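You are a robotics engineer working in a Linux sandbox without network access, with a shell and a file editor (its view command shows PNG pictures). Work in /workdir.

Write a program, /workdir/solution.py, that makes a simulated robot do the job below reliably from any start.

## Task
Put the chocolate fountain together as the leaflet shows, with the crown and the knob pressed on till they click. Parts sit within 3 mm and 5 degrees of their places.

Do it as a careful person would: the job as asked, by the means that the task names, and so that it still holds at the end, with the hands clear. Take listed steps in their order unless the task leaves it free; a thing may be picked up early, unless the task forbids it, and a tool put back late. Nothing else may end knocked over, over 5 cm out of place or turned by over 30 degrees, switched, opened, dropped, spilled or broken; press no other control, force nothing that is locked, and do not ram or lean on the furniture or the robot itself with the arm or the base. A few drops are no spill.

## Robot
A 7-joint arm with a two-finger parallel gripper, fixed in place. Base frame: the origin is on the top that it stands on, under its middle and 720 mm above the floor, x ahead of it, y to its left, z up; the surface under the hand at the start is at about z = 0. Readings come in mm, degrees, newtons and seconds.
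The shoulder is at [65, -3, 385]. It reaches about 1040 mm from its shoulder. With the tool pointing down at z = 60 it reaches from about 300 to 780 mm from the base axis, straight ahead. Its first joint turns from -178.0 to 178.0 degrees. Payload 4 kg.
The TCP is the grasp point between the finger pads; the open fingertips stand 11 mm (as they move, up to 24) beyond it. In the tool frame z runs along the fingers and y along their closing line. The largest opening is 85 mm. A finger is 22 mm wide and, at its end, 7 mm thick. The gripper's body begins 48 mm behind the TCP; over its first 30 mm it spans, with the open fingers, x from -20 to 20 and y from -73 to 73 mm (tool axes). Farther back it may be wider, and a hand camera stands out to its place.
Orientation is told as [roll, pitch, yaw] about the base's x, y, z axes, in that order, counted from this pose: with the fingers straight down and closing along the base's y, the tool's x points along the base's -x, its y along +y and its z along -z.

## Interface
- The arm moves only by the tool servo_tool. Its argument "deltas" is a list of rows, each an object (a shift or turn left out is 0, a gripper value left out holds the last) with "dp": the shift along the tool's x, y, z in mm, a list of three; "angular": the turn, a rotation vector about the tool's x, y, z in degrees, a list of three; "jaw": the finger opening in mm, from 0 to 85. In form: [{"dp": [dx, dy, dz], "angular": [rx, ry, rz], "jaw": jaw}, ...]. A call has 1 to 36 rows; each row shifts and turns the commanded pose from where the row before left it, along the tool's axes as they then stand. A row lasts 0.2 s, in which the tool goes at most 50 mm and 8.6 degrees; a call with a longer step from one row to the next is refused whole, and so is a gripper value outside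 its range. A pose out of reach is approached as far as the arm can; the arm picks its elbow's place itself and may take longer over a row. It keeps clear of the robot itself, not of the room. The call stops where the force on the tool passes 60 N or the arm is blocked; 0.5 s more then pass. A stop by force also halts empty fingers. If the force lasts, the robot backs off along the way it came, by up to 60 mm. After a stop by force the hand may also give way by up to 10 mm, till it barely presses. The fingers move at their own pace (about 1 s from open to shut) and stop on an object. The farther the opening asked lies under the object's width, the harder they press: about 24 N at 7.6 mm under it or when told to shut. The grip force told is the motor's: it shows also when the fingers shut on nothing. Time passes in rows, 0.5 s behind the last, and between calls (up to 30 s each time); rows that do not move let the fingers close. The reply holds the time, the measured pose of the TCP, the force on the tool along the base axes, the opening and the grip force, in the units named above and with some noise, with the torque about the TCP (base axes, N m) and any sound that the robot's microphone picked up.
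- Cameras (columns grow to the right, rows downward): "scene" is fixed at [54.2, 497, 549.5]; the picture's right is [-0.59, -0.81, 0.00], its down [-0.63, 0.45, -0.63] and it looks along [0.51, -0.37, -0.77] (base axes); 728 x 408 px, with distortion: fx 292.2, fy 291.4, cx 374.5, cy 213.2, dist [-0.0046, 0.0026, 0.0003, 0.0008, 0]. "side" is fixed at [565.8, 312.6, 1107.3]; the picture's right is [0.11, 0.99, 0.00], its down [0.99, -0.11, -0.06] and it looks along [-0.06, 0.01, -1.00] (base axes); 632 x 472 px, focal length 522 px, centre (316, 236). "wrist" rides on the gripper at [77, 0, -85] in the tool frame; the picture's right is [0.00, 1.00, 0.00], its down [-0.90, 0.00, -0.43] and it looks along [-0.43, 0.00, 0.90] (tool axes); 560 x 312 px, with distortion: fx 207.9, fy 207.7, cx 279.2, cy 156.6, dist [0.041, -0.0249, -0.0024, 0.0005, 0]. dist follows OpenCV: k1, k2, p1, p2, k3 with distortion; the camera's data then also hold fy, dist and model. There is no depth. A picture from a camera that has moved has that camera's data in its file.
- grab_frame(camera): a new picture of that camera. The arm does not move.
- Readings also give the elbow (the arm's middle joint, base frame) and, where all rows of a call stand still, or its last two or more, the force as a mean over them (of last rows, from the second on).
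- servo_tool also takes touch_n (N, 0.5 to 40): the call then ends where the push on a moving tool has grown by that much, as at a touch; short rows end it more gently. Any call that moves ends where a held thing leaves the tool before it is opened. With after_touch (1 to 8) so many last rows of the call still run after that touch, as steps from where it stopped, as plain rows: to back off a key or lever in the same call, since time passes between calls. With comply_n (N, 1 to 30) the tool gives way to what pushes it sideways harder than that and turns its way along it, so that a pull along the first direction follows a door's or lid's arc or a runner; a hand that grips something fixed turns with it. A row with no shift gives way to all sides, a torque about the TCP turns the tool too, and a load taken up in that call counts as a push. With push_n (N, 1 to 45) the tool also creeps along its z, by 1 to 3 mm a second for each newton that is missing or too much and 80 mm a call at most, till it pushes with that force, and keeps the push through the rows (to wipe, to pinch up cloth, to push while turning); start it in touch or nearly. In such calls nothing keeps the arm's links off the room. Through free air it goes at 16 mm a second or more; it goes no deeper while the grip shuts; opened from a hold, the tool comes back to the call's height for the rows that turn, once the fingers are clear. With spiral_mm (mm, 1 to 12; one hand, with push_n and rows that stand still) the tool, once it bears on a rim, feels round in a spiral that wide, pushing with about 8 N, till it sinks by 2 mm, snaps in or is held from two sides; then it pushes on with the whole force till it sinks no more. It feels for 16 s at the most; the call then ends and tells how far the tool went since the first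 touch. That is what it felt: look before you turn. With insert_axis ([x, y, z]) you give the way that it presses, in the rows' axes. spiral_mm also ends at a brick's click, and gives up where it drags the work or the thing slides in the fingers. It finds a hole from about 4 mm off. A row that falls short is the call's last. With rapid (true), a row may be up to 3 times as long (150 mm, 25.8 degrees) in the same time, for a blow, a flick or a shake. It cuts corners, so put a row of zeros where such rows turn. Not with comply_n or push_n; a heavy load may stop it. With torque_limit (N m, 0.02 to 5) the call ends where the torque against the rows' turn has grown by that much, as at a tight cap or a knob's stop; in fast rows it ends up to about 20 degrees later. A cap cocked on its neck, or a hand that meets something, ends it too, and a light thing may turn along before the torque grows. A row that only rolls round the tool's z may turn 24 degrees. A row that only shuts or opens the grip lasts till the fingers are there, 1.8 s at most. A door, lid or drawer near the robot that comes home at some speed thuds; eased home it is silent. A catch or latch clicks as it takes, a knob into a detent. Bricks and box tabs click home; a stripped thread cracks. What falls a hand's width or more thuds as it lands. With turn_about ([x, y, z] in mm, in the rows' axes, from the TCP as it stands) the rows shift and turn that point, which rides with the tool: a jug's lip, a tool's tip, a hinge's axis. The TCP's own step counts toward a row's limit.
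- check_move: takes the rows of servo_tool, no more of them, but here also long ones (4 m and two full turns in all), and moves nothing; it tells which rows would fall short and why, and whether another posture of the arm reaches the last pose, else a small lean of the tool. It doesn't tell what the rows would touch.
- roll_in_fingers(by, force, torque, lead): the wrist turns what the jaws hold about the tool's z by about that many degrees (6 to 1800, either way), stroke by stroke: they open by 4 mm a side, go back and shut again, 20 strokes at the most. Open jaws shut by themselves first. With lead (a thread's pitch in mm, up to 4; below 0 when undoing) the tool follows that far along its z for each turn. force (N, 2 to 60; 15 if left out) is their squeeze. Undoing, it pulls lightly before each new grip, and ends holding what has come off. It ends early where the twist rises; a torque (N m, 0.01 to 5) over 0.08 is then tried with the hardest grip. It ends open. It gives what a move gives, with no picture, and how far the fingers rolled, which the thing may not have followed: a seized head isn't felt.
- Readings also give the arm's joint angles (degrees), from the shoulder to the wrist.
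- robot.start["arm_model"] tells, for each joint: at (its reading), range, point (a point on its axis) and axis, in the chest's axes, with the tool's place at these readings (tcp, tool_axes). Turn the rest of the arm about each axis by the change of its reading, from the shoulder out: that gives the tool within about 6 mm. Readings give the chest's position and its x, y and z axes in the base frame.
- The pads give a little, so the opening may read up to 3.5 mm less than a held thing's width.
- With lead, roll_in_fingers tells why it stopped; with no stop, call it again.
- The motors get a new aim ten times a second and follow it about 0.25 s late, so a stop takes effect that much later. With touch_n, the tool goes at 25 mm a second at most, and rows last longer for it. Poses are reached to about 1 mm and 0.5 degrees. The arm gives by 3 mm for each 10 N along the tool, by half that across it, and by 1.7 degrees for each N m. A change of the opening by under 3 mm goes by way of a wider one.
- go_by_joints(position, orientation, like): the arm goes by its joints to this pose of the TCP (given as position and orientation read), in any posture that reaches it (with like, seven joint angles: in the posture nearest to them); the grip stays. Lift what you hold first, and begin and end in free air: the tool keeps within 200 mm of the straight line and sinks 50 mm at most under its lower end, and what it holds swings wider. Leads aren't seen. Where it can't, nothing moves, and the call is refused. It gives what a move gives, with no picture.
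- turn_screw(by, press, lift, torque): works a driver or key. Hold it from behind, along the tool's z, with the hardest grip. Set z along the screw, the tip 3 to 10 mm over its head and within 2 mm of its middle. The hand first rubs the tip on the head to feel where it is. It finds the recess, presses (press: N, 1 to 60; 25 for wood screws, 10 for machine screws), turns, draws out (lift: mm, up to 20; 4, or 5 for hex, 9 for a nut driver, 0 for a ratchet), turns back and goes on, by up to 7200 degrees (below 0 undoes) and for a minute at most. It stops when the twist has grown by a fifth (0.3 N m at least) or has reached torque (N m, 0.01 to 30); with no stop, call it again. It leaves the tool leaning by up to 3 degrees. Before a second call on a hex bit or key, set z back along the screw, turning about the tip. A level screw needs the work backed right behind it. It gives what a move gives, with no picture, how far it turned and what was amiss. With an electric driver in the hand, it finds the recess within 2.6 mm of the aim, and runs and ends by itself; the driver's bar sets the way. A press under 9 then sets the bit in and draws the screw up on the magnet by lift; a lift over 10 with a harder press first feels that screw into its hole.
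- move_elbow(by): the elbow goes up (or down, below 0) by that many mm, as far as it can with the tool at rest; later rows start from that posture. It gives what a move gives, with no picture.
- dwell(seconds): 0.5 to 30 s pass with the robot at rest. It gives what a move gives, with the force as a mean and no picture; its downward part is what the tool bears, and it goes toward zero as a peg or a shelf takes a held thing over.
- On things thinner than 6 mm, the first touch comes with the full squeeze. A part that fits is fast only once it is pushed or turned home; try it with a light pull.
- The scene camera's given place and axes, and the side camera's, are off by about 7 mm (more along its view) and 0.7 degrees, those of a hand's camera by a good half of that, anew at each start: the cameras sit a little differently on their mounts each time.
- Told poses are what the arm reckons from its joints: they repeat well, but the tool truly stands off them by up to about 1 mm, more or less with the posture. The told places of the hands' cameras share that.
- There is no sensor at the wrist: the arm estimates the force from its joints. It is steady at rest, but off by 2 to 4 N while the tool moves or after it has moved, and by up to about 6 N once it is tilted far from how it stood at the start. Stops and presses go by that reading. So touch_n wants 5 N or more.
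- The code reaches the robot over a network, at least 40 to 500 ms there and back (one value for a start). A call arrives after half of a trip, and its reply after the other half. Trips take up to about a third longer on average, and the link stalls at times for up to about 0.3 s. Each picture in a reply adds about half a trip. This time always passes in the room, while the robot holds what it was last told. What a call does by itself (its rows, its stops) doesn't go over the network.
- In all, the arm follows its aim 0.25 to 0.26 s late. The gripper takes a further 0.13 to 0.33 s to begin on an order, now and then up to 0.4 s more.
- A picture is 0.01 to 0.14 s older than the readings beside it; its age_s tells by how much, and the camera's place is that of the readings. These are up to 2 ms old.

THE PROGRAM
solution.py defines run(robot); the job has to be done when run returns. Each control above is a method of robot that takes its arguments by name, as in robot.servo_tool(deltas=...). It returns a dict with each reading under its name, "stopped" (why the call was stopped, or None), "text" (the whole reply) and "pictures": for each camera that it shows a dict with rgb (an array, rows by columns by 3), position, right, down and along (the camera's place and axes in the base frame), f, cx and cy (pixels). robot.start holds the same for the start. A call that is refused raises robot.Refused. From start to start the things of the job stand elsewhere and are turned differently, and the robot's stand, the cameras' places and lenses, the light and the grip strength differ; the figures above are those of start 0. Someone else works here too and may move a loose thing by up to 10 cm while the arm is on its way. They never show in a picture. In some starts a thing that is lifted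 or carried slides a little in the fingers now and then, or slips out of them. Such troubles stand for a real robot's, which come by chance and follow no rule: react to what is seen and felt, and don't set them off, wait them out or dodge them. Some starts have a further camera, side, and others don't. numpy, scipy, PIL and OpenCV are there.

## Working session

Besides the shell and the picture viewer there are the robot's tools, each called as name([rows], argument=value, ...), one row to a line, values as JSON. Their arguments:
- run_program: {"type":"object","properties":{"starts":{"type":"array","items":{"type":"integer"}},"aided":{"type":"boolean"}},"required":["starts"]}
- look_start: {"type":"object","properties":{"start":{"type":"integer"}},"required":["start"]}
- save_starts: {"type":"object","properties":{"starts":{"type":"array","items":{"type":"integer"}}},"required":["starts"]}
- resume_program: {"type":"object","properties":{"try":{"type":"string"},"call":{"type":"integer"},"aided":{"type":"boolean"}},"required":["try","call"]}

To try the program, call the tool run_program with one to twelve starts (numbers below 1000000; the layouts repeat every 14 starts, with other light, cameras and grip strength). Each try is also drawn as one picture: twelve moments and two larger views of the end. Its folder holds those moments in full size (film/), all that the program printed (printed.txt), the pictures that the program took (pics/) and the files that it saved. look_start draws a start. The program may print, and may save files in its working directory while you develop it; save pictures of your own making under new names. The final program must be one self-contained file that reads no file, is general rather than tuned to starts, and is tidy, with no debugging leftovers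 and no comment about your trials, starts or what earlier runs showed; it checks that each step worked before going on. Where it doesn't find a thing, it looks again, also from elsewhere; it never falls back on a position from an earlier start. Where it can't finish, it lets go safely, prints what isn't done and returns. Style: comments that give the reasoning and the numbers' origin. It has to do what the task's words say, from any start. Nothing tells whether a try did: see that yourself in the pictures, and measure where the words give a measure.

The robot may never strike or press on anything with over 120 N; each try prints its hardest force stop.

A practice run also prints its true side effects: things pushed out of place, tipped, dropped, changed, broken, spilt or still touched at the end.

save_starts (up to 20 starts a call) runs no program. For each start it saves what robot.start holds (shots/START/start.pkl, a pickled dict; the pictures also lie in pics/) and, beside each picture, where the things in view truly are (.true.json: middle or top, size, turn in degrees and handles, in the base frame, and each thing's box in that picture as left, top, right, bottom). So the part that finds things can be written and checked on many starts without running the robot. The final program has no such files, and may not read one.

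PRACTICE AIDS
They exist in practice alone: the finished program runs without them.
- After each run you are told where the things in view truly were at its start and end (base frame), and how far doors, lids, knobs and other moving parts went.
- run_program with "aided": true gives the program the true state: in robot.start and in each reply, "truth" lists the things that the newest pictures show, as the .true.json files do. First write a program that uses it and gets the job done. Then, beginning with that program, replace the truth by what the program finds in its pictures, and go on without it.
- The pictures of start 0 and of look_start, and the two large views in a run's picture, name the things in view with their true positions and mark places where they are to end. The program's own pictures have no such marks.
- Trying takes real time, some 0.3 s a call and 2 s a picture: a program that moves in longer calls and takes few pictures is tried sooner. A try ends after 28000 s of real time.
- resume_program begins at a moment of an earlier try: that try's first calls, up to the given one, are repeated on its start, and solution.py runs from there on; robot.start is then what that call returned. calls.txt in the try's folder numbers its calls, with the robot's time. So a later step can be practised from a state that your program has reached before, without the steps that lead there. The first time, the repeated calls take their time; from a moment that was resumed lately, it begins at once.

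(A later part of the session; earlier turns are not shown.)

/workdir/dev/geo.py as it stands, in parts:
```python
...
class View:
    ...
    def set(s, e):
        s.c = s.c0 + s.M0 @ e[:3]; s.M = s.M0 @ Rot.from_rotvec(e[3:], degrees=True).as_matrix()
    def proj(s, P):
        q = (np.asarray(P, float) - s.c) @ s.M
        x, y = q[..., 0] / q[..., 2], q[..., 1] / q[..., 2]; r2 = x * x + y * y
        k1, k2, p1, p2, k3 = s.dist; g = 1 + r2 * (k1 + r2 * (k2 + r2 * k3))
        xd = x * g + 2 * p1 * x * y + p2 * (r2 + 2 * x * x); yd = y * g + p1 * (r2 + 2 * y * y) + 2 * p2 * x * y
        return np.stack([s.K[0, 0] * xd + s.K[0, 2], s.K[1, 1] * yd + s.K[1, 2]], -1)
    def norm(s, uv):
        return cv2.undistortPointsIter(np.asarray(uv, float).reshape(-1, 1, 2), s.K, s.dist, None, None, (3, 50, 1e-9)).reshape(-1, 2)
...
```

View /workdir/v/a.png

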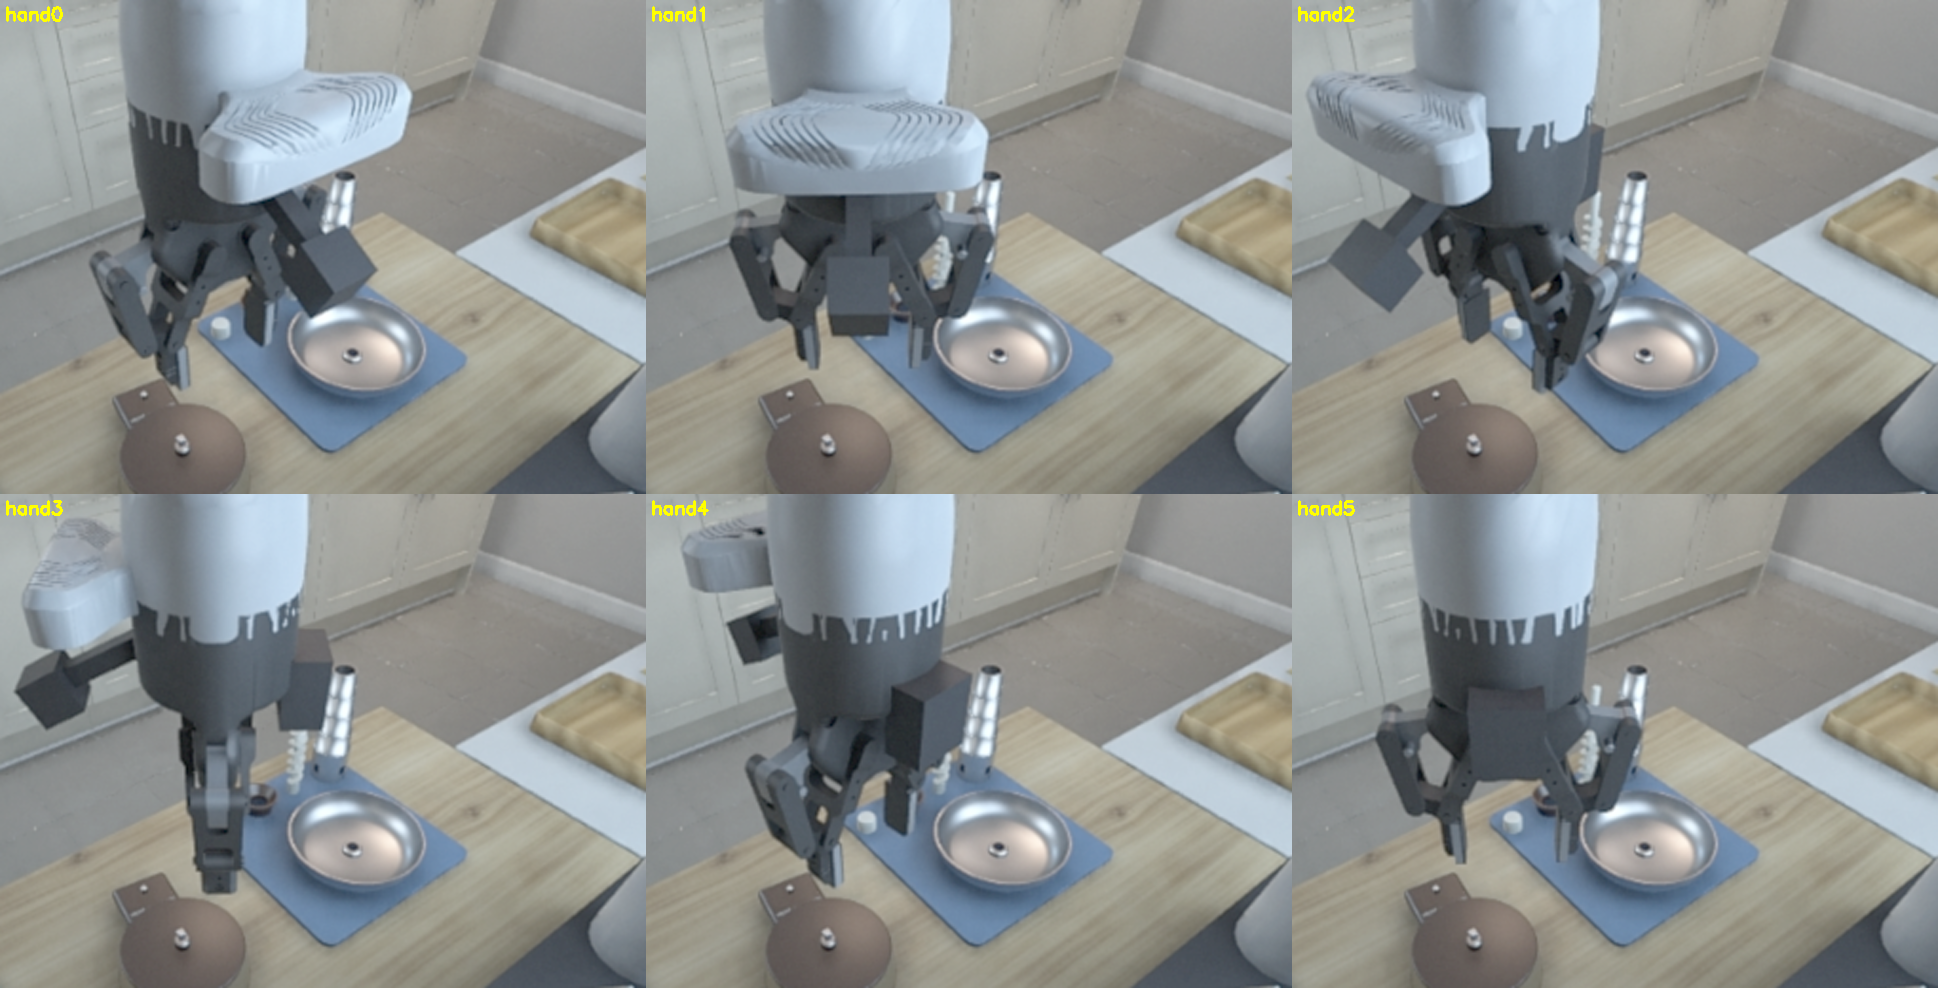

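```bash
cd /workdir; cat >> dev/geo.py <<'EOF'
def profile(v, xy, rmax, z0, z1, s=6, gamma=0.8):
    d = np.array(xy) - v.c[:2]; D = np.linalg.norm(d); d /= D; t = np.array([d[1], -d[0]])
    r, z = np.meshgrid(np.arange(-rmax, rmax, 1 / s), np.arange(z1, z0, -1 / s))
    sn = r / D; cs = np.sqrt(1 - sn ** 2)
    P = np.zeros(r.shape + (3,)); P[..., :2] = xy + (r * cs)[..., None] * t - (r * sn)[..., None] * d; P[..., 2] = z
    uv = v.proj(P).astype(np.float32)
    im = cv2.remap(v.rgb[:, :, ::-1], uv[..., 0], uv[..., 1], cv2.INTER_CUBIC)
    im = (255 * (im / 255.) ** gamma).astype(np.uint8)
    ov = im.copy()
    for zz in range(int(np.ceil(z0 / 10)) * 10, int(z1) + 1, 10):
        y = int((z1 - zz) * s); cv2.line(ov, (0, y), (im.shape[1], y), (0, 255, 255), 1); cv2.putText(im, str(zz), (0, y - 2), 0, 0.4, (0, 0, 255), 1)
    for rr in range(-int(rmax // 10) * 10, int(rmax), 10):
        x = int((rr + rmax) * s); cv2.line(ov, (x, 0), (x, im.shape[0]), (0, 255, 255), 1); cv2.putText(im, str(rr), (x, 10), 0, 0.4, (0, 0, 255), 1)
    return cv2.addWeighted(im, 0.75, ov, 0.25, 0)
def ortho(v, xy, z, half, s=4):
    x, y = np.meshgrid(np.arange(-half, half, 1 / s), np.arange(-half, half, 1 / s), indexing='ij')
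    uv = v.proj(np.stack([xy[0] + x, xy[1] + y, z + 0 * x], -1)).astype(np.float32)
    return cv2.remap(v.rgb[:, :, ::-1], uv[..., 0], uv[..., 1], cv2.INTER_CUBIC)
def hcat(ims):
    h = max(i.shape[0] for i in ims); return np.hstack([np.pad(i, ((0, h - i.shape[0]), (0, 4), (0, 0))) for i in ims])
def vcat(ims):
    w = max(i.shape[1] for i in ims); return np.vstack([np.pad(i, ((0, 4), (0, w - i.shape[1]), (0, 0))) for i in ims])
def views0():
    V = {v.name: v for v in [View(f) for f in glob.glob('runs/005_start0/*.pkl') + glob.glob('runs/006_start0/w_*.pkl')]}
    for v in V.values(): v.set(np.array([1.0, -2.42, 1.8, -0.14, 0.33, 0.01]))
    return V
EOF
python3 -c "
import sys; sys.path.insert(0,'dev')
from geo import *
V=views0()
a=hcat([profile(V['side1'],(515,-38),35,0,185),profile(V['side1'],(515,33),20,0,185),profile(V['w_m4'],(515,-38),35,0,185),profile(V['w_m4'],(515,33),20,0,185),
 vcat([profile(V['knob1'],(515,98),35,0,50),profile(V['knob1'],(515,165),35,0,40),profile(V['w_m5'],(515,98),35,0,50),profile(V['knob1'],(515,33),35,0,45)])])
cv2.imwrite('v/a.png',a)
u=np.array([np.cos(np.radians(-9)),np.sin(np.radians(-9))]); sh=np.array([380,332])-32*u; print(sh)
b=vcat([hcat([profile(V['shaft1'],sh,80,0,95),profile(V['spindle1'],sh+110*u,45,0,60),profile(V['w_c7'],sh,20,50,95,s=10)]),hcat([profile(V['w_m6'],(390,4),92,0,60),profile(V['w_t5'],(324,712),40,0,50)]),hcat([profile(V['w_t1'],(345,573),66,0,50),profile(V['knob1'],(370,55),92,0,60)])])
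cv2.imwrite('v/b.png',b)
"
```

```text
[348.3939731  337.00590288]
```

View /workdir/v/a.png

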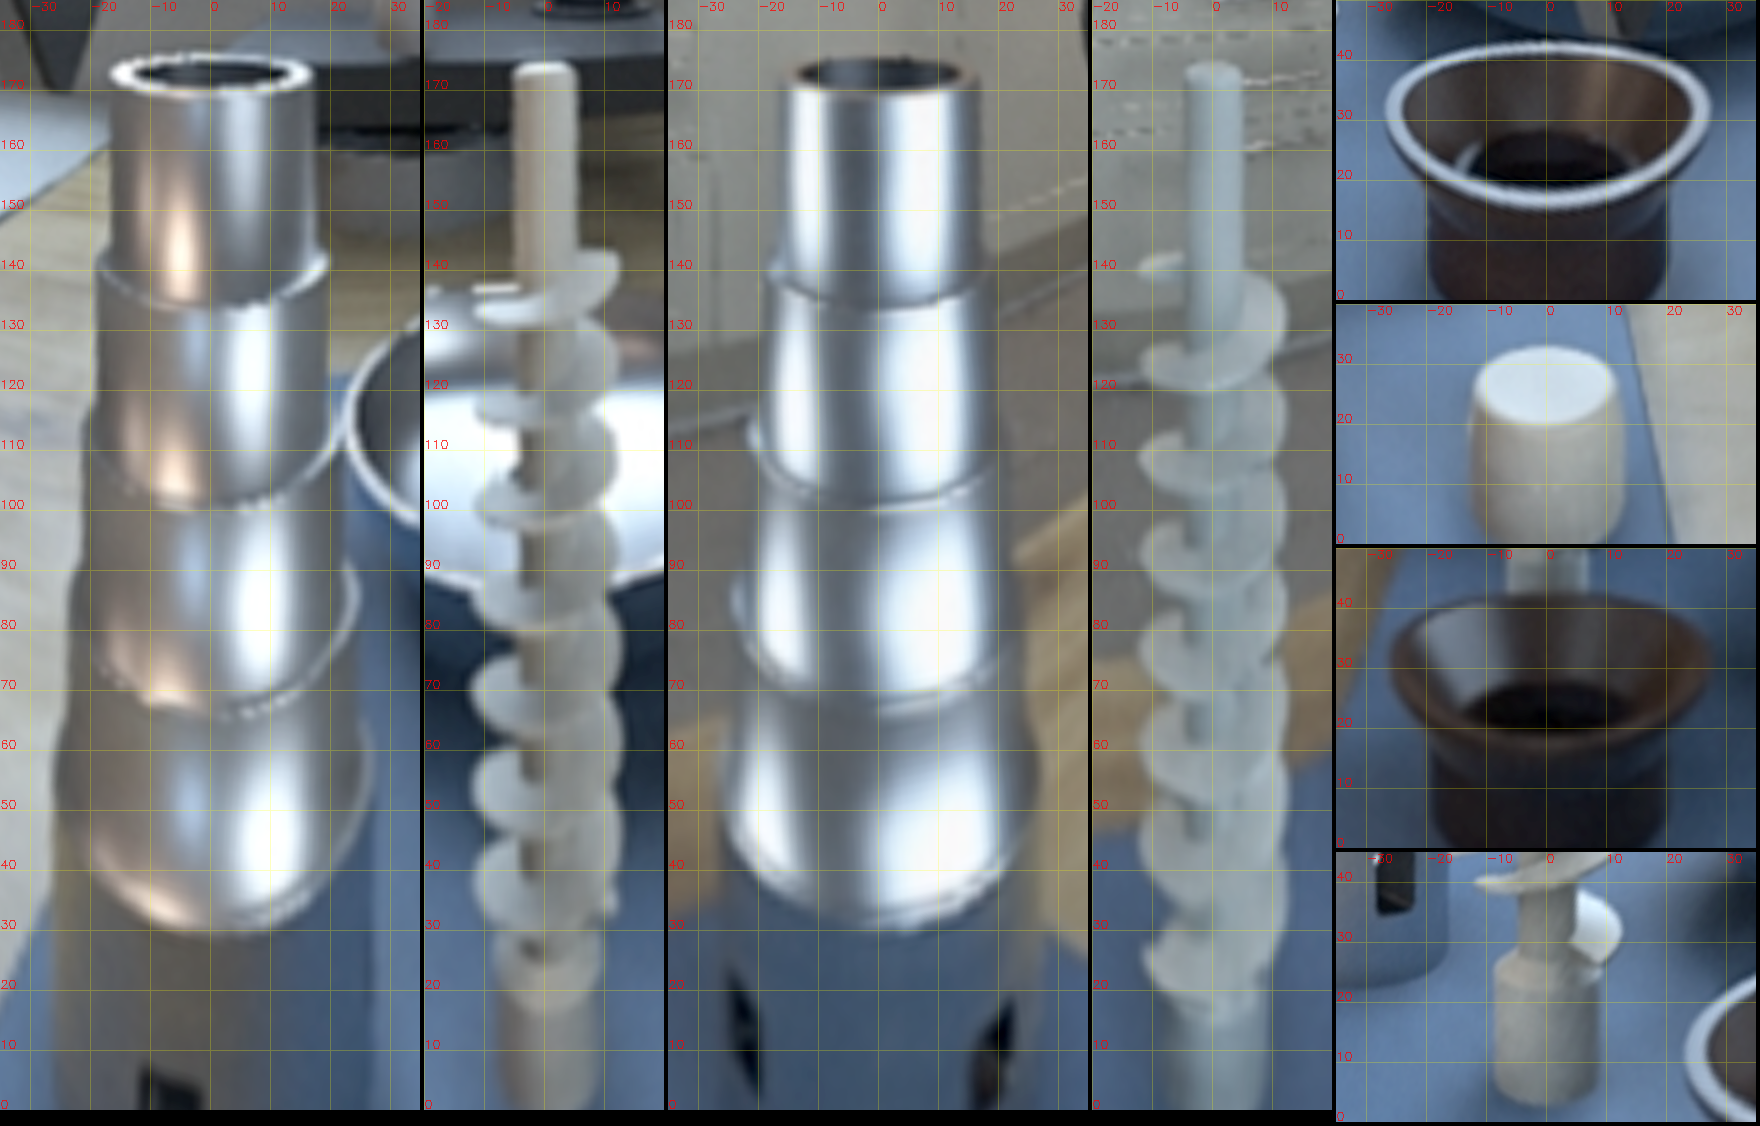

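View /workdir/v/b.png

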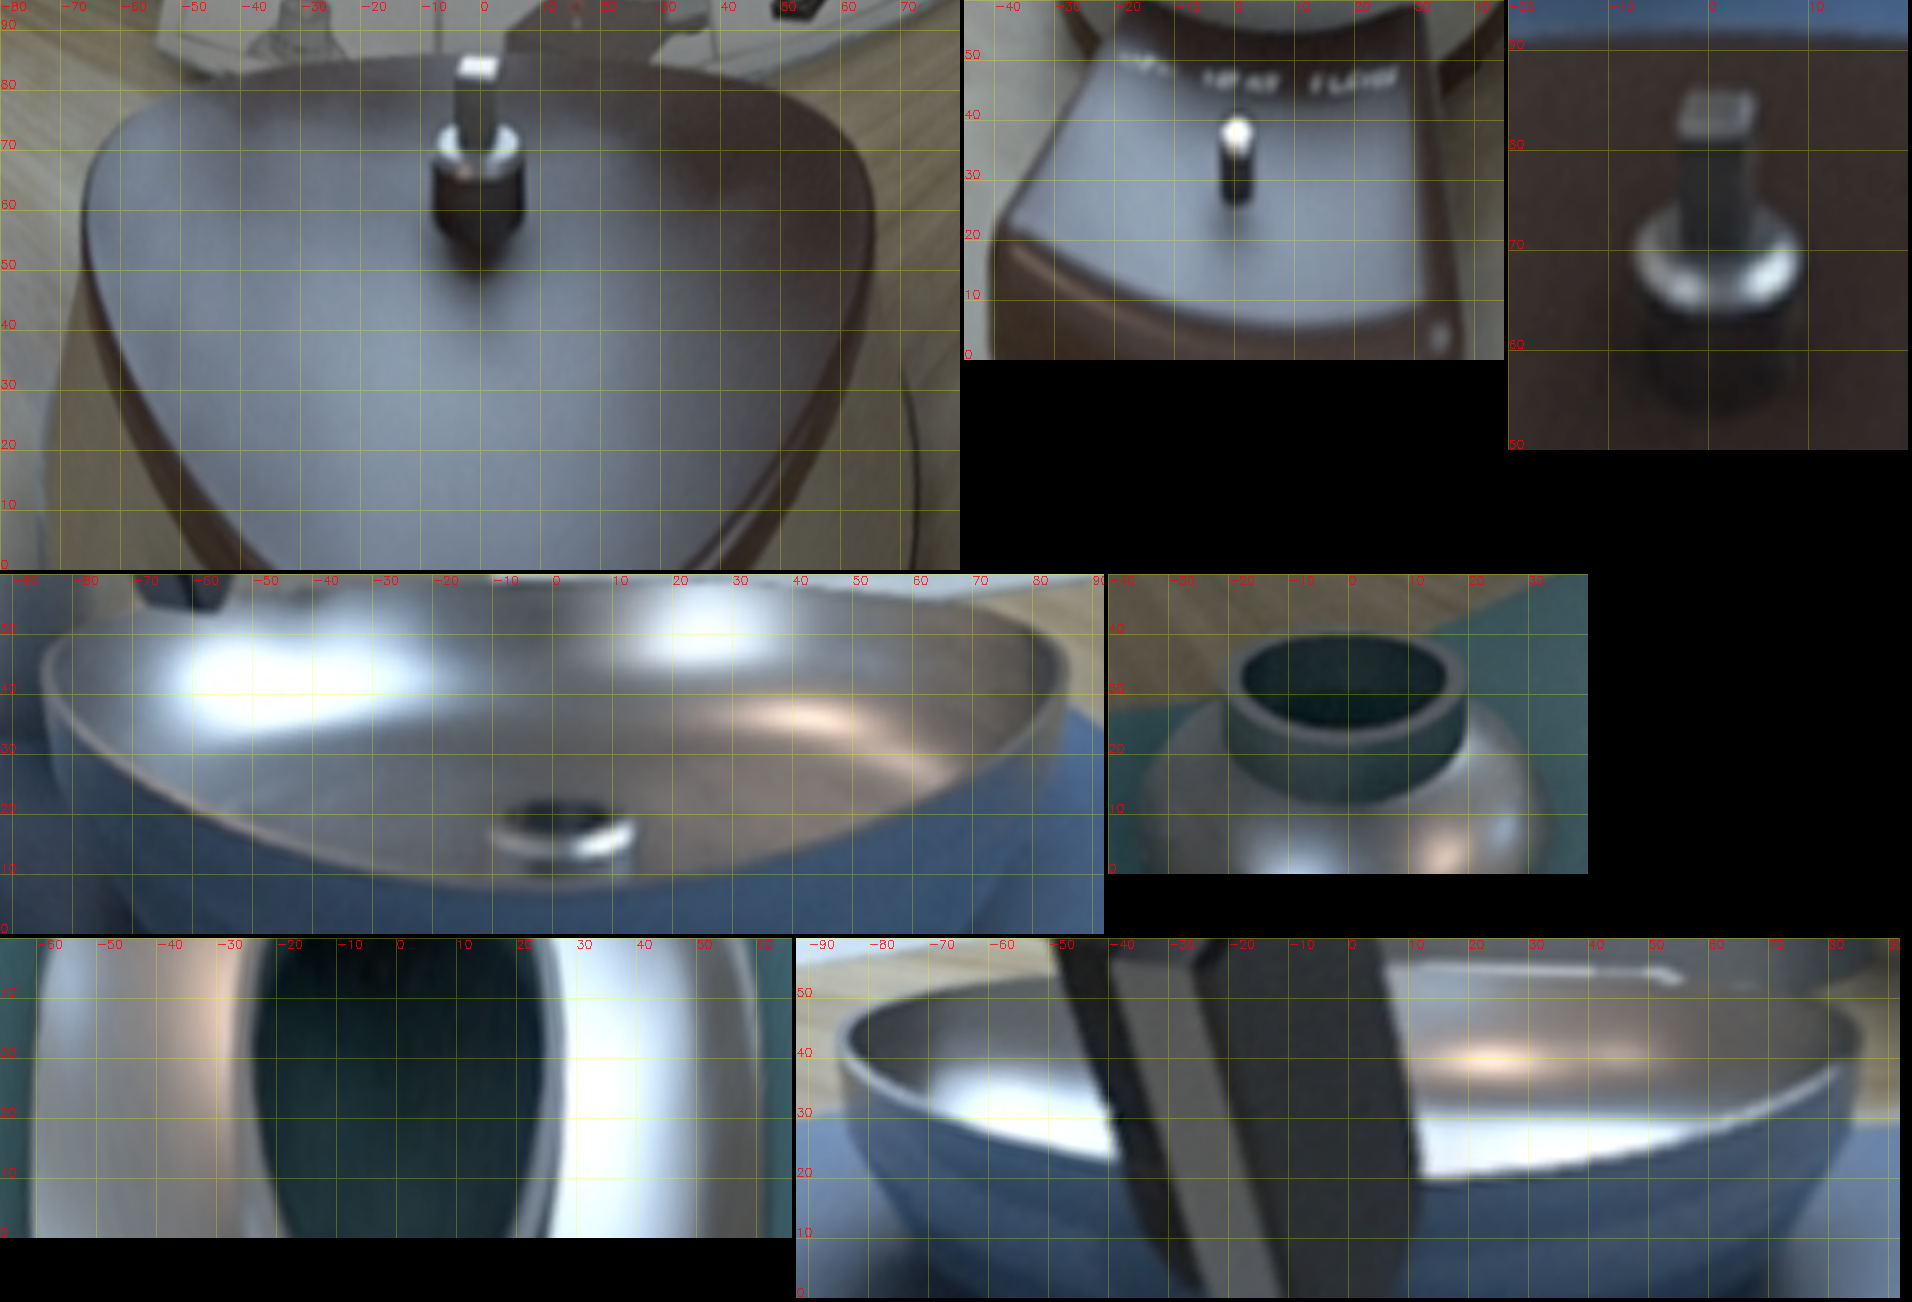

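```bash
cd /workdir; cat > dev/lib2.py <<'EOF'
import numpy as np, cv2, pickle, time
from scipy.spatial.transform import Rotation as Rot
R0 = np.diag([-1.0, 1.0, -1.0])
def rmat(rpy): return Rot.from_euler('xyz', rpy, degrees=True).as_matrix() @ R0
def hand(az, lean=0): return Rot.from_euler('yz', [-lean, az], degrees=True).as_matrix() @ np.diag([1., -1, -1])
def tip(w): return 24 - 57 * (1 - np.sqrt(1 - ((w / 2 - 6) / 57) ** 2))
class Arm:
    def __init__(s, robot):
        s.r = robot; s.last = robot.start; s.cp = s.p; s.cR = s.R; s.k = 0
    @property
    def p(s): return np.array(s.last['position'], float)
    @property
    def R(s): return rmat(s.last['orientation'])
    def rows(s, p, R, step=40, astep=8):
        rv = Rot.from_matrix(s.cR.T @ R).as_rotvec(degrees=True)
        n = int(max(1, np.ceil(np.linalg.norm(p - s.cp) / step), np.ceil(np.linalg.norm(rv) / astep)))
        out = []; Rc = s.cR
        for i in range(n):
            out.append({'dp': (Rc.T @ (p - s.cp) / n).tolist(), 'angular': (rv / n).tolist()}); Rc = Rc @ Rot.from_rotvec(rv / n, degrees=True).as_matrix()
        return out
    def go(s, p=None, R=None, step=30, jaw=None, tag='', **kw):
        R = s.cR if R is None else R; p = s.cp if p is None else np.array(p, float)
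        rows = s.rows(p, R, step=step)
        if jaw is not None: rows[0]['jaw'] = jaw
        for i in range(0, len(rows), 36):
            s.last = s.r.servo_tool(deltas=rows[i:i + 36], **kw)
            if s.last['stopped']: break
        s.cp, s.cR = p, R
        s.show(tag)
        if s.last['stopped'] or np.linalg.norm(s.p - p) > 3 or 'push_n' in kw: s.cp, s.cR = s.p, s.R
        return s.last
    def grip(s, w): s.last = s.r.servo_tool(deltas=[{'jaw': w}]); s.show(f'grip{w}')
    def show(s, tag=''):
        l = s.last; s.k += 1
        extra = {k: v for k, v in l.items() if k not in ('stopped', 'text', 'time_s', 'position', 'orientation', 'contact_force', 'torque', 'width', 'gripper_force', 'joint angles', 'elbow', "joints allow a turn about the tool's z of", 'chest position', 'chest axes', 'truth', 'pictures')}
        print(f"{tag:8s} t{l['time_s']:.0f} p{l['position']} err{(s.p - s.cp).round(1)} {np.round(Rot.from_matrix(s.R @ s.cR.T).as_rotvec(degrees=True), 1)} F{l['contact_force']} w{l['width']} g{l['gripper_force']} q{np.round(l['joint angles']).astype(int)}", l['stopped'] or '', extra or '')
    def snap(s, name, cam='wrist'):
        r = s.r.grab_frame(camera=cam); pic = r['pictures'][cam]
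        pickle.dump({'pic': pic, 'p': s.p, 'R': s.R, 'truth': r.get('truth'), 'w': s.last['width']}, open(name + '.pkl', 'wb'))
        s.truth = {t['name']: t for t in r.get('truth') or []}
        return pic
    def tell(s, n):
        t = s.truth.get(n); print('   TRUE', n, t and (t['centre'], t['yaw'], t['tilt'], t['foot_top_z']))
EOF
cat dev/lib2.py > solution.py; cat >> solution.py <<'EOF'
def run(robot):
    a = Arm(robot)
    T = {t['name']: t for t in robot.start['truth']}
    b = np.array(T['chocolate fountain base']['centre'], float); byaw = T['chocolate fountain base']['yaw'] - 90
    u = np.array([np.cos(np.radians(byaw)), np.sin(np.radians(byaw)), 0])
    S = b - 32 * u; S[2] = 0; K = S + 110 * u
    Z = np.array([0, 0, 1.])
    def find(n):
        T.update(a.truth); c = np.array(T[n]['centre'], float); c[2] = 0; return c
    def job(n, key, w, wopen, ztip, R1, R2, dest, dz, zsafe, pre, gx=0, push=None, short=0):
        g = np.array([gx, 0, tip(w)])
        def tcp(c, R): return c - R @ g
        c = find(n)
        a.go([a.cp[0], a.cp[1], max(a.cp[2], zsafe)]); p = tcp(c + Z * (ztip + 60), R1)
        a.go([p[0], p[1], zsafe], R1, jaw=wopen)
        for i in range(3):
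            a.go(tcp(c + Z * (ztip + 50), R1)); a.snap(key + '_pre')
            c2 = find(n)
            if np.linalg.norm(c2 - c) < 1.5: break
            c = c2; print('moved')
        a.go(tcp(c + Z * ztip, R1), step=5, touch_n=8, tag='down')
        a.snap(key + '_at'); a.tell(n)
        a.grip(0); a.snap(key + '_shut'); a.tell(n)
        a.go(a.cp + Z * 25, step=5, tag='lift'); a.go([a.cp[0], a.cp[1], zsafe], tag='lift'); a.snap(key + '_up'); a.tell(n)
        p = tcp(dest + Z * (ztip + dz), R2)
        a.go([p[0], p[1], zsafe], R2, step=20, tag='carry')
        a.go(p + Z * pre, step=20); a.snap(key + '_over'); a.tell(n)
        a.go(p + Z * (short - 3), step=4, touch_n=8, tag='insert'); print('   short by', a.p[2] - p[2]); a.snap(key + '_in'); a.tell(n)
        if push:
            for f in push:
                a.go(p - Z * 15, step=1, touch_n=f, tag=f'push{f}'); print('   short by', a.p[2] - p[2])
            a.go(a.p + Z * 2)
        a.grip(wopen); a.snap(key + '_open'); a.tell(n)
        a.go(a.cp - a.cR[:, 2] * 50, step=10); a.go([a.cp[0], a.cp[1], max(zsafe, a.cp[2])]); a.snap(key + '_done'); a.tell(n)
    a.go([400, 300, 300], hand(90)); a.snap('s0')
    job('fountain basin', 'basin', 24, 40, 12.5, hand(45), hand(45), S, 52, 200, 30)
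    turn = byaw - (T['fountain auger']['yaw'] - 90)
    job('fountain auger', 'auger', 10, 30, 152, hand(45), hand(45 + turn), S, 62, 320, 20)
    job('fountain tower', 'tower', 34, 50, 150, hand(45), hand(45 + turn), S, 54, 430, 185)
    job('largest fountain tier', 't0', 57, 75, 25.5, hand(155, 45), hand(100, 45), S, 90, 300, 135, gx=-7, short=12)
    job('large fountain tier', 't1', 52, 70, 25.5, hand(90, 45), hand(100, 45), S, 118, 300, 107, gx=-7)
    job('small fountain tier', 't2', 47, 65, 25.5, hand(120, 45), hand(100, 45), S, 146, 300, 79, gx=-7)
    job('smallest fountain tier', 't3', 42, 60, 25.5, hand(120, 45), hand(100, 45), S, 174, 300, 51, gx=-7)
    job('fountain crown', 'crown', 54, 70, 20, hand(20), hand(20), S, 208, 300, 30, push=[15, 22, 30])
    job('control knob', 'knob', 26, 45, 14, hand(0), hand(byaw), K, 21, 300, 20, push=[15, 22, 30])
EOF
```

```text
(no output)
```

run_program(starts=[0], aided=true)

```text
start 0: the program ran to its end; ended at 357 s after 200 calls; force stops 0; side effects: none; picture: runs/007_start0/film.png
truly, at the start (base frame, mm): chocolate fountain base middle [380.0, 332.0, 43.0], turned 81.0 degrees; fountain basin middle [370.0, 55.0, 27.0], turned 90.0 degrees; fountain auger middle [515.0, 33.0, 92.0], turned 90.0 degrees; fountain tower middle [515.0, -38.0, 92.0], turned 90.0 degrees; largest fountain tier middle [345.0, 573.0, 22.0], turned 97.0 degrees; large fountain tier middle [474.0, 718.0, 22.0], turned 97.0 degrees; small fountain tier middle [491.0, 581.0, 22.0], turned 97.0 degrees; smallest fountain tier middle [324.0, 712.0, 22.0], turned 97.0 degrees; fountain crown middle [515.0, 98.0, 21.0], turned 90.0 degrees; control knob middle [515.0, 165.0, 19.0], turned 90.0 degrees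; leaflet middle [106.0, 423.0, 133.0], turned 88.0 degrees; teal drying board middle [408.0, 641.0, 5.0], turned 97.0 degrees
truly, at the end (base frame, mm): chocolate fountain base middle [380.0, 332.0, 43.0], turned 81.0 degrees; fountain basin middle [349.0, 337.0, 78.0], turned 90.0 degrees; fountain auger middle [349.0, 336.0, 155.0], turned 81.0 degrees; fountain tower middle [349.0, 337.0, 147.0], turned 82.0 degrees; largest fountain tier middle [348.0, 337.0, 113.0], turned 53.0 degrees; large fountain tier middle [349.0, 337.0, 141.0], turned 109.0 degrees; small fountain tier middle [349.0, 337.0, 169.0], turned 79.0 degrees; smallest fountain tier middle [349.0, 337.0, 197.0], turned 83.0 degrees; fountain crown middle [349.0, 337.0, 233.0], turned 95.0 degrees; control knob middle [459.0, 320.0, 40.0], turned 81.0 degrees; blue drying board middle [415.0, 55.0, 12.0], turned 90.0 degrees; leaflet middle [106.0, 423.0, 133.0], turned 88.0 degrees; teal drying board middle [408.0, 641.0, 5.0], turned 97.0 degrees
515.0, 166.0, 19.0], 90.0, 0, [9.0, 28.0])
lift     t325 p[514.0, 166.1, 60.3] err[-1.   1.1 -2.3] [0.2 0.3 0.2] F[0.3, -2.0, -0.6] w25.9 g23.4 q[ 35  54  24 100 -36  35  11]  
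lift     t328 p[514.9, 165.1, 298.3] err[-0.1  0.1 -1.7] [0.2 0.3 0.3] F[0.1, -0.3, -0.2] w25.9 g23.6 q[ 43  32  38  89 -21  66  -1]  
   TRUE control knob ([515.0, 165.0, 281.0], 90.0, 0, [272.0, 291.0])
carry    t331 p[457.5, 320.2, 298.1] err[ 0.5  0.4 -1.9] [0.  0.1 0.1] F[0.2, -0.6, 0.6] w25.9 g24.1 q[ 62  36  39  84 -23  69 -28]  
         t335 p[456.3, 321.2, 76.4] err[-0.7  1.4 -2.2] [ 0.1  0.1 -0. ] F[-1.2, 1.1, 0.4] w25.9 g23.8 q[ 56  54  28  94 -36  41 -19]  
   TRUE control knob ([457.0, 321.0, 60.0], 81.0, 0, [50.0, 69.0])
insert   t337 p[458.3, 320.1, 56.7] err[1.3 0.3 1.1] [ 0.1 -0.   0.1] F[1.1, -3.0, 5.5] w25.9 g24.1 q[ 55  56  27  94 -37  38 -18]  {'heard': 'snap'}
   short by -1.8685424949238012
   TRUE control knob ([459.0, 320.0, 40.0], 81.0, 0, [30.0, 49.0])
push15   t341 p[458.3, 320.1, 53.9] err[ 1.3  0.3 10.3] [-0.  -0.1 -0. ] F[1.9, -2.3, 0.2] w25.9 g23.3 q[ 55  57  26  94 -37  38 -18] stopped in row 12: the force on the tool changed by as much as was asked; the commanded pose now lies on the row's line, as far along as the tool got {'stopped in row 12': "the force on the tool changed by as much as was asked; the commanded pose now lies on the row's line, as far along as the tool got"}
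   short by -4.6685424949238055
push22   t344 p[458.2, 320.1, 53.9] err[ 1.2  0.3 10.3] [ 0.1 -0.1  0. ] F[-0.9, -6.1, 19.0] w25.9 g23.9 q[ 55  57  26  94 -37  38 -18]  
   short by -4.6685424949238055
push30   t347 p[458.2, 320.1, 53.8] err[ 1.2  0.3 10.2] [0. 0. 0.] F[-3.9, -10.3, 38.2] w25.9 g24.0 q[ 55  57  26  94 -37  38 -18]  
   short by -4.768542494923807
         t348 p[458.2, 320.2, 53.8] err[ 0.   0.1 -2. ] [0. 0. 0.] F[-2.6, -9.2, 34.1] w25.9 g24.1 q[ 55  57  26  94 -37  38 -18]  
grip45   t351 p[458.0, 320.3, 53.8] err[-0.2  0.2 -2. ] [-0.1  0.1 -0. ] F[0.2, -0.2, -1.5] w45.1 g0.1 q[ 54  57  26  94 -37  38 -18]  {'mean force': [0.51, -0.54, -0.88], 'heard': 'pop'}
   TRUE control knob ([459.0, 320.0, 40.0], 81.0, 0, [30.0, 49.0])
         t353 p[454.4, 321.4, 85.6] err[ -3.6   1.4 -20.2] [0.2 0.5 0.1] F[-1.5, 0.5, -0.6] w45.1 g0.0 q[ 55  53  27  94 -35  41 -20]  
         t357 p[454.5, 321.3, 299.1] err[ 0.1 -0.1 -0.9] [ 0.   0.  -0.1] F[0.1, -1.0, 0.1] w45.1 g0.0 q[ 61  35  37  84 -22  69 -30]  
   TRUE control knob ([459.0, 320.0, 40.0], 81.0, 0, [30.0, 49.0])
```

```bash
cd /workdir; sed -E 's/ q\[[^]]*\]//; s/the force on the tool changed by as much as was asked; the commanded pose now lies on the row.s line, as far along as the tool got/TOUCH/g' runs/007_start0/printed.txt | grep -vE "^( +t[0-9]|lift|carry)" | cut -c1-190 | head -150
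```

```text
down     t13 p[370.3, 54.5, 36.0] err[ 0.3 -0.5 -0.2] [ 0.1  0.2 -0. ] F[0.1, -0.2, 1.1] w40.0 g0.0  
   TRUE fountain basin ([370.0, 55.0, 27.0], 90.0, 0, [9.0, 45.0])
grip0    t15 p[369.8, 54.9, 36.9] err[-0.2 -0.1  0.7] [ 0.1  0.3 -0. ] F[-0.3, 0.5, 1.8] w25.6 g23.4  {'mean force': [0.45, -0.17, 1.16]}
   TRUE fountain basin ([370.0, 55.0, 27.0], 90.0, 0, [9.0, 45.0])
   TRUE fountain basin ([370.0, 54.0, 190.0], 90.0, 0, [172.0, 208.0])
   TRUE fountain basin ([349.0, 337.0, 109.0], 90.0, 0, [90.0, 127.0])
insert   t29 p[348.3, 336.9, 87.9] err[-0.1 -0.1  2.7] [ 0.1  0.2 -0. ] F[0.2, -0.1, 2.8] w25.6 g23.1 stopped in row 9: TOUCH {'stopped in row 9': "TOUCH"}
   short by -0.28333088307354615
   TRUE fountain basin ([349.0, 337.0, 78.0], 90.0, 0, [60.0, 96.0])
grip40   t32 p[348.3, 336.9, 87.9] err[0. 0. 0.] [0. 0. 0.] F[0.0, -0.8, -0.9] w40.3 g0.0  {'mean force': [-0.19, -0.77, -0.44]}
   TRUE fountain basin ([349.0, 337.0, 78.0], 90.0, 0, [60.0, 96.0])
   TRUE fountain basin ([349.0, 337.0, 78.0], 90.0, 0, [60.0, 96.0])
down     t47 p[514.7, 33.2, 176.1] err[-0.3  0.2  0.1] [-0.1 -0.1  0. ] F[0.1, -1.6, -0.1] w30.1 g0.1  
   TRUE fountain auger ([515.0, 33.0, 92.0], 90.0, 0, [9.0, 175.0])
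grip0    t49 p[514.8, 33.4, 176.5] err[-0.2  0.4  0.5] [-0.1 -0.1  0. ] F[-0.2, -1.1, 0.0] w9.6 g24.0  {'mean force': [-0.07, -1.13, 0.08]}
   TRUE fountain auger ([515.0, 33.0, 92.0], 90.0, 0, [9.0, 175.0])
   TRUE fountain auger ([514.0, 32.0, 237.0], 90.0, 0, [154.0, 320.0])
   TRUE fountain auger ([349.0, 337.0, 173.0], 81.0, 0, [90.0, 256.0])
insert   t63 p[348.1, 337.7, 239.4] err[-0.3  0.7  4.4] [-0.1 -0.3 -0.1] F[0.4, -1.2, 1.4] w9.6 g23.6 stopped in row 6: TOUCH {'stopped in row 6': "TOUCH"}
   short by 1.4087726048999798
   TRUE fountain auger ([349.0, 337.0, 155.0], 81.0, 0, [72.0, 238.0])
grip30   t65 p[348.1, 337.7, 239.3] err[ 0.   0.  -0.1] [0. 0. 0.] F[0.1, -1.1, 0.9] w29.6 g0.1  {'mean force': [0.3, -1.05, 1.1]}
   TRUE fountain auger ([349.0, 336.0, 155.0], 81.0, 0, [72.0, 238.0])
   TRUE fountain auger ([349.0, 336.0, 155.0], 81.0, 0, [72.0, 238.0])
down     t81 p[515.8, -38.0, 171.3] err[ 0.8  0.  -1.6] [-0.   0.3  0.1] F[-0.9, -1.4, -0.3] w50.4 g0.1  
   TRUE fountain tower ([515.0, -38.0, 92.0], 90.0, 0, [9.0, 174.0])
grip0    t83 p[515.9, -37.8, 171.7] err[ 0.9  0.2 -1.2] [-0.   0.3  0.1] F[-0.3, 0.6, 1.6] w32.8 g23.5  {'mean force': [-0.51, 0.36, 0.92]}
   TRUE fountain tower ([515.0, -38.0, 92.0], 90.0, 0, [9.0, 174.0])
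   TRUE fountain tower ([516.0, -39.0, 349.0], 90.0, 0, [266.0, 432.0])
   TRUE fountain tower ([349.0, 336.0, 331.0], 81.0, 0, [248.0, 414.0])
insert   t107 p[349.5, 337.5, 226.7] err[1.1 0.5 2.8] [ 0.1 -0.2  0.2] F[-0.4, 0.5, 0.8] w32.8 g24.3 stopped in row 11: TOUCH {'stopped in row 11': "TOUCH"}
   short by -0.22852581643826397
   TRUE fountain tower ([349.0, 337.0, 147.0], 81.0, 0, [64.0, 229.0])
grip50   t109 p[348.6, 336.8, 226.7] err[-0.9 -0.7  0. ] [0. 0. 0.] F[0.3, -0.3, 1.4] w50.4 g0.0  {'mean force': [-0.21, -0.14, 1.13]}
   TRUE fountain tower ([349.0, 337.0, 147.0], 81.0, 0, [64.0, 229.0])
   TRUE fountain tower ([349.0, 337.0, 147.0], 81.0, 0, [64.0, 229.0])
down     t126 p[352.0, 568.8, 43.5] err[-0.9 -0.5 -0.6] [-0.   0.2 -0.3] F[0.3, -0.5, 0.1] w75.5 g0.2  
   TRUE largest fountain tier ([345.0, 573.0, 22.0], 97.0, 0, [9.0, 34.0])
grip0    t129 p[352.8, 569.1, 46.7] err[-0.1 -0.2  2.6] [ 0.   0.2 -0.3] F[0.4, -0.2, 3.7] w55.7 g23.6  {'mean force': [1.12, 0.15, 2.39]}
   TRUE largest fountain tier ([344.0, 573.0, 22.0], 97.0, 0, [9.0, 34.0])
   TRUE largest fountain tier ([345.0, 573.0, 274.0], 97.0, 0, [261.0, 286.0])
   TRUE largest fountain tier ([348.0, 337.0, 244.0], 42.0, 0, [231.0, 257.0])
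insert   t148 p[349.5, 328.6, 164.9] err[-0.4  0.2 21.8] [ 0.2 -0.1 -0. ] F[1.4, -0.4, -1.1] w55.7 g23.3 stopped in row 29: TOUCH {'stopped in row 29': "TOUCH"}
   short by 30.752695623964712
   TRUE largest fountain tier ([348.0, 338.0, 140.0], 42.0, 4, [122.0, 157.0])
grip75   t150 p[348.8, 328.0, 165.2] err[-0.7 -0.6  0.3] [-0.5  0.3  0.1] F[1.1, -0.5, -0.1] w74.9 g0.1  {'mean force': [1.6, -0.68, -0.33]}
   TRUE largest fountain tier ([348.0, 337.0, 113.0], 51.0, 0, [100.0, 125.0])
   TRUE largest fountain tier ([348.0, 337.0, 113.0], 51.0, 0, [100.0, 125.0])
down     t166 p[474.9, 708.4, 45.0] err[ 0.9 -0.1  0.1] [ 0.2 -0.  -0.1] F[0.9, -0.4, 0.8] w70.1 g0.0  
   TRUE large fountain tier ([474.0, 718.0, 22.0], 97.0, 0, [9.0, 34.0])
grip0    t169 p[475.0, 708.9, 47.3] err[1.  0.4 2.4] [ 0.6 -0.1 -0.1] F[2.0, -0.8, 3.5] w50.4 g23.2  {'mean force': [1.74, -0.86, 2.44]}
   TRUE large fountain tier ([476.0, 719.0, 22.0], 97.0, 0, [9.0, 34.0])
   TRUE large fountain tier ([475.0, 717.0, 274.0], 97.0, 0, [262.0, 287.0])
   TRUE large fountain tier ([349.0, 337.0, 242.0], 107.0, 1, [229.0, 255.0])
insert   t188 p[350.6, 327.7, 166.5] err[0.6 0.  6.6] [ 0.1 -0.2 -0.1] F[2.0, -0.9, 0.6] w50.4 g23.8 stopped in row 28: TOUCH {'stopped in row 28': "TOUCH"}
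   short by 3.6422273773189886
   TRUE large fountain tier ([349.0, 337.0, 141.0], 107.0, 0, [128.0, 154.0])
grip70   t190 p[350.6, 327.7, 166.5] err[0. 0. 0.] [0. 0. 0.] F[1.6, -0.8, 0.4] w70.4 g0.2  {'mean force': [1.86, -0.81, 0.38]}
   TRUE large fountain tier ([349.0, 337.0, 141.0], 107.0, 0, [128.0, 153.0])
   TRUE large fountain tier ([349.0, 337.0, 141.0], 107.0, 0, [128.0, 153.0])
down     t206 p[496.0, 572.1, 45.5] err[-0.  -0.2  0. ] [0.1 0.1 0.2] F[0.7, 0.0, 0.7] w65.3 g0.0  
   TRUE small fountain tier ([491.0, 581.0, 22.0], 97.0, 0, [9.0, 34.0])
grip0    t208 p[496.5, 572.3, 47.9] err[0.5 0.  2.4] [0.2 0.3 0.1] F[1.1, 0.3, 2.6] w45.6 g23.4  {'mean force': [0.91, -0.36, 2.27]}
   TRUE small fountain tier ([491.0, 582.0, 22.0], 97.0, 0, [9.0, 34.0])
   TRUE small fountain tier ([491.0, 582.0, 273.0], 97.0, 0, [261.0, 286.0])
   TRUE small fountain tier ([349.0, 338.0, 244.0], 77.0, 0, [231.0, 257.0])
insert   t225 p[351.0, 326.7, 194.8] err[ 0.9 -0.4  6.3] [0.2 0.2 0.3] F[1.5, -1.8, 1.3] w45.1 g23.8 stopped in row 21: TOUCH {'stopped in row 21': "TOUCH"}
   short by 3.3262700834174552
   TRUE small fountain tier ([349.0, 338.0, 169.0], 77.0, 0, [156.0, 181.0])
grip65   t227 p[350.9, 326.7, 194.7] err[-0.1  0.  -0.1] [0. 0. 0.] F[1.3, -1.2, 0.2] w65.3 g0.0  {'mean force': [1.38, -1.24, 0.37]}
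   TRUE small fountain tier ([349.0, 338.0, 169.0], 77.0, 0, [156.0, 181.0])
   TRUE small fountain tier ([349.0, 338.0, 169.0], 77.0, 0, [156.0, 181.0])
down     t242 p[330.0, 702.2, 45.0] err[ 0.7 -0.6 -1. ] [-0.3 -0.2 -0.3] F[1.0, -0.8, -0.6] w60.5 g0.0  
   TRUE smallest fountain tier ([324.0, 712.0, 22.0], 97.0, 0, [9.0, 34.0])
grip0    t245 p[330.6, 702.8, 47.9] err[ 1.3 -0.   1.9] [ 0.1 -0.1 -0.4] F[1.1, -1.8, 2.3] w40.3 g23.8  {'mean force': [1.21, -1.67, 1.48]}
   TRUE smallest fountain tier ([325.0, 714.0, 22.0], 97.0, 0, [9.0, 34.0])
   TRUE smallest fountain tier ([323.0, 714.0, 272.0], 97.0, 0, [259.0, 284.0])
   TRUE smallest fountain tier ([347.0, 340.0, 244.0], 77.0, 0, [231.0, 257.0])
insert   t259 p[350.2, 327.7, 253.3] err[-0.   1.1 36.3] [-0.1 -0.1  0. ] F[0.9, -1.1, -0.1] w40.3 g23.9 stopped in row 7: TOUCH {'stopped in row 7': "TOUCH"}
   short by 33.300332120403084
   TRUE smallest fountain tier ([348.0, 340.0, 227.0], 78.0, 3, [212.0, 242.0])
grip60   t261 p[349.7, 326.7, 253.5] err[-0.5 -1.   0.2] [0. 0. 0.] F[1.2, -0.6, -1.1] w60.5 g0.1  {'mean force': [1.41, -0.55, -0.95]}
   TRUE smallest fountain tier ([349.0, 336.0, 222.0], 76.0, 21, [192.0, 251.0])
   TRUE smallest fountain tier ([349.0, 336.0, 222.0], 76.0, 21, [192.0, 251.0])
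down     t276 p[515.4, 96.3, 40.4] err[ 0.4 -1.7  0.4] [-0.3 -0.1  0.1] F[0.1, -0.2, 1.1] w70.4 g0.1  
   TRUE fountain crown ([515.0, 98.0, 21.0], 90.0, 0, [9.0, 33.0])
grip0    t278 p[515.3, 96.3, 41.1] err[ 0.3 -1.7  1.1] [-0.4 -0.1  0.1] F[-0.8, -0.2, -0.3] w52.8 g24.1  {'mean force': [-0.88, -0.56, 0.04]}
   TRUE fountain crown ([516.0, 96.0, 21.0], 91.0, 0, [9.0, 33.0])
   TRUE fountain crown ([515.0, 97.0, 281.0], 91.0, 0, [269.0, 293.0])
   TRUE fountain crown ([348.0, 336.0, 258.0], 91.0, 0, [246.0, 270.0])
insert   t292 p[347.8, 337.1, 252.7] err[-0.6  0.1  7.7] [-0.3 -0.1  0.1] F[-0.6, 0.7, 0.2] w52.8 g23.2 stopped in row 9: TOUCH {'heard': 'snap', 'stopped in row 9': "TOUCH"}
   short by 4.709434802032916
   TRUE fountain crown ([348.0, 337.0, 233.0], 91.0, 0, [221.0, 245.0])
push15   t296 p[347.8, 336.6, 252.5] err[-0.6 -0.4 19.5] [ 0.3 -0.2 -0.1] F[-0.4, 0.2, 0.1] w52.5 g23.2 stopped in row 9: TOUCH {'stopped in row 9': "TOUCH"}
   short by 4.509434802032928
push22   t300 p[349.7, 337.0, 242.2] err[ 1.3 -0.   9.2] [ 0.2 -0.2 -0.1] F[-2.7, -1.2, 18.8] w51.5 g22.1  
   short by -5.790565197967084
push30   t303 p[349.9, 337.4, 233.2] err[1.5 0.4 0.2] [ 0.  -0.1 -0. ] F[-0.2, -1.1, 16.6] w53.6 g21.4  
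   short by -14.790565197967084
grip70   t307 p[349.7, 336.9, 231.0] err[ 0.  -0.2  0.8] [0. 0. 0.] F[0.7, -0.6, 0.6] w70.7 g0.0  {'mean force': [0.25, -0.36, 1.1]}
   TRUE fountain crown ([349.0, 337.0, 233.0], 95.0, 0, [221.0, 245.0])
   TRUE fountain crown ([349.0, 337.0, 233.0], 95.0, 0, [221.0, 245.0])
down     t321 p[514.3, 166.1, 35.4] err[-0.7  1.1 -2.2] [0.2 0.3 0.2] F[0.6, 0.4, 1.2] w44.8 g0.0  
   TRUE control knob ([515.0, 165.0, 19.0], 90.0, 0, [9.0, 28.0])
grip0    t323 p[514.2, 166.2, 35.7] err[-0.8  1.2 -1.9] [0.2 0.3 0.3] F[0.7, 0.4, 1.4] w25.9 g23.7  {'mean force': [0.71, 0.34, 1.45]}
   TRUE control knob ([515.0, 166.0, 19.0], 90.0, 0, [9.0, 28.0])
   TRUE control knob ([515.0, 165.0, 281.0], 90.0, 0, [272.0, 291.0])
   TRUE control knob ([457.0, 321.0, 60.0], 81.0, 0, [50.0, 69.0])
insert   t337 p[458.3, 320.1, 56.7] err[1.3 0.3 1.1] [ 0.1 -0.   0.1] F[1.1, -3.0, 5.5] w25.9 g24.1  {'heard': 'snap'}
   short by -1.8685424949238012
   TRUE control knob ([459.0, 320.0, 40.0], 81.0, 0, [30.0, 49.0])
push15   t341 p[458.3, 320.1, 53.9] err[ 1.3  0.3 10.3] [-0.  -0.1 -0. ] F[1.9, -2.3, 0.2] w25.9 g23.3 stopped in row 12: TOUCH {'stopped in row 12': "TOUCH"}
   short by -4.6685424949238055
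push22   t344 p[458.2, 320.1, 53.9] err[ 1.2  0.3 10.3] [ 0.1 -0.1  0. ] F[-0.9, -6.1, 19.0] w25.9 g23.9  
   short by -4.6685424949238055
push30   t347 p[458.2, 320.1, 53.8] err[ 1.2  0.3 10.2] [0. 0. 0.] F[-3.9, -10.3, 38.2] w25.9 g24.0  
   short by -4.768542494923807
grip45   t351 p[458.0, 320.3, 53.8] err[-0.2  0.2 -2. ] [-0.1  0.1 -0. ] F[0.2, -0.2, -1.5] w45.1 g0.1  {'mean force': [0.51, -0.54, -0.88], 'heard': 'pop'}
   TRUE control knob ([459.0, 320.0, 40.0], 81.0, 0, [30.0, 49.0])
   TRUE control knob ([459.0, 320.0, 40.0], 81.0, 0, [30.0, 49.0])
```

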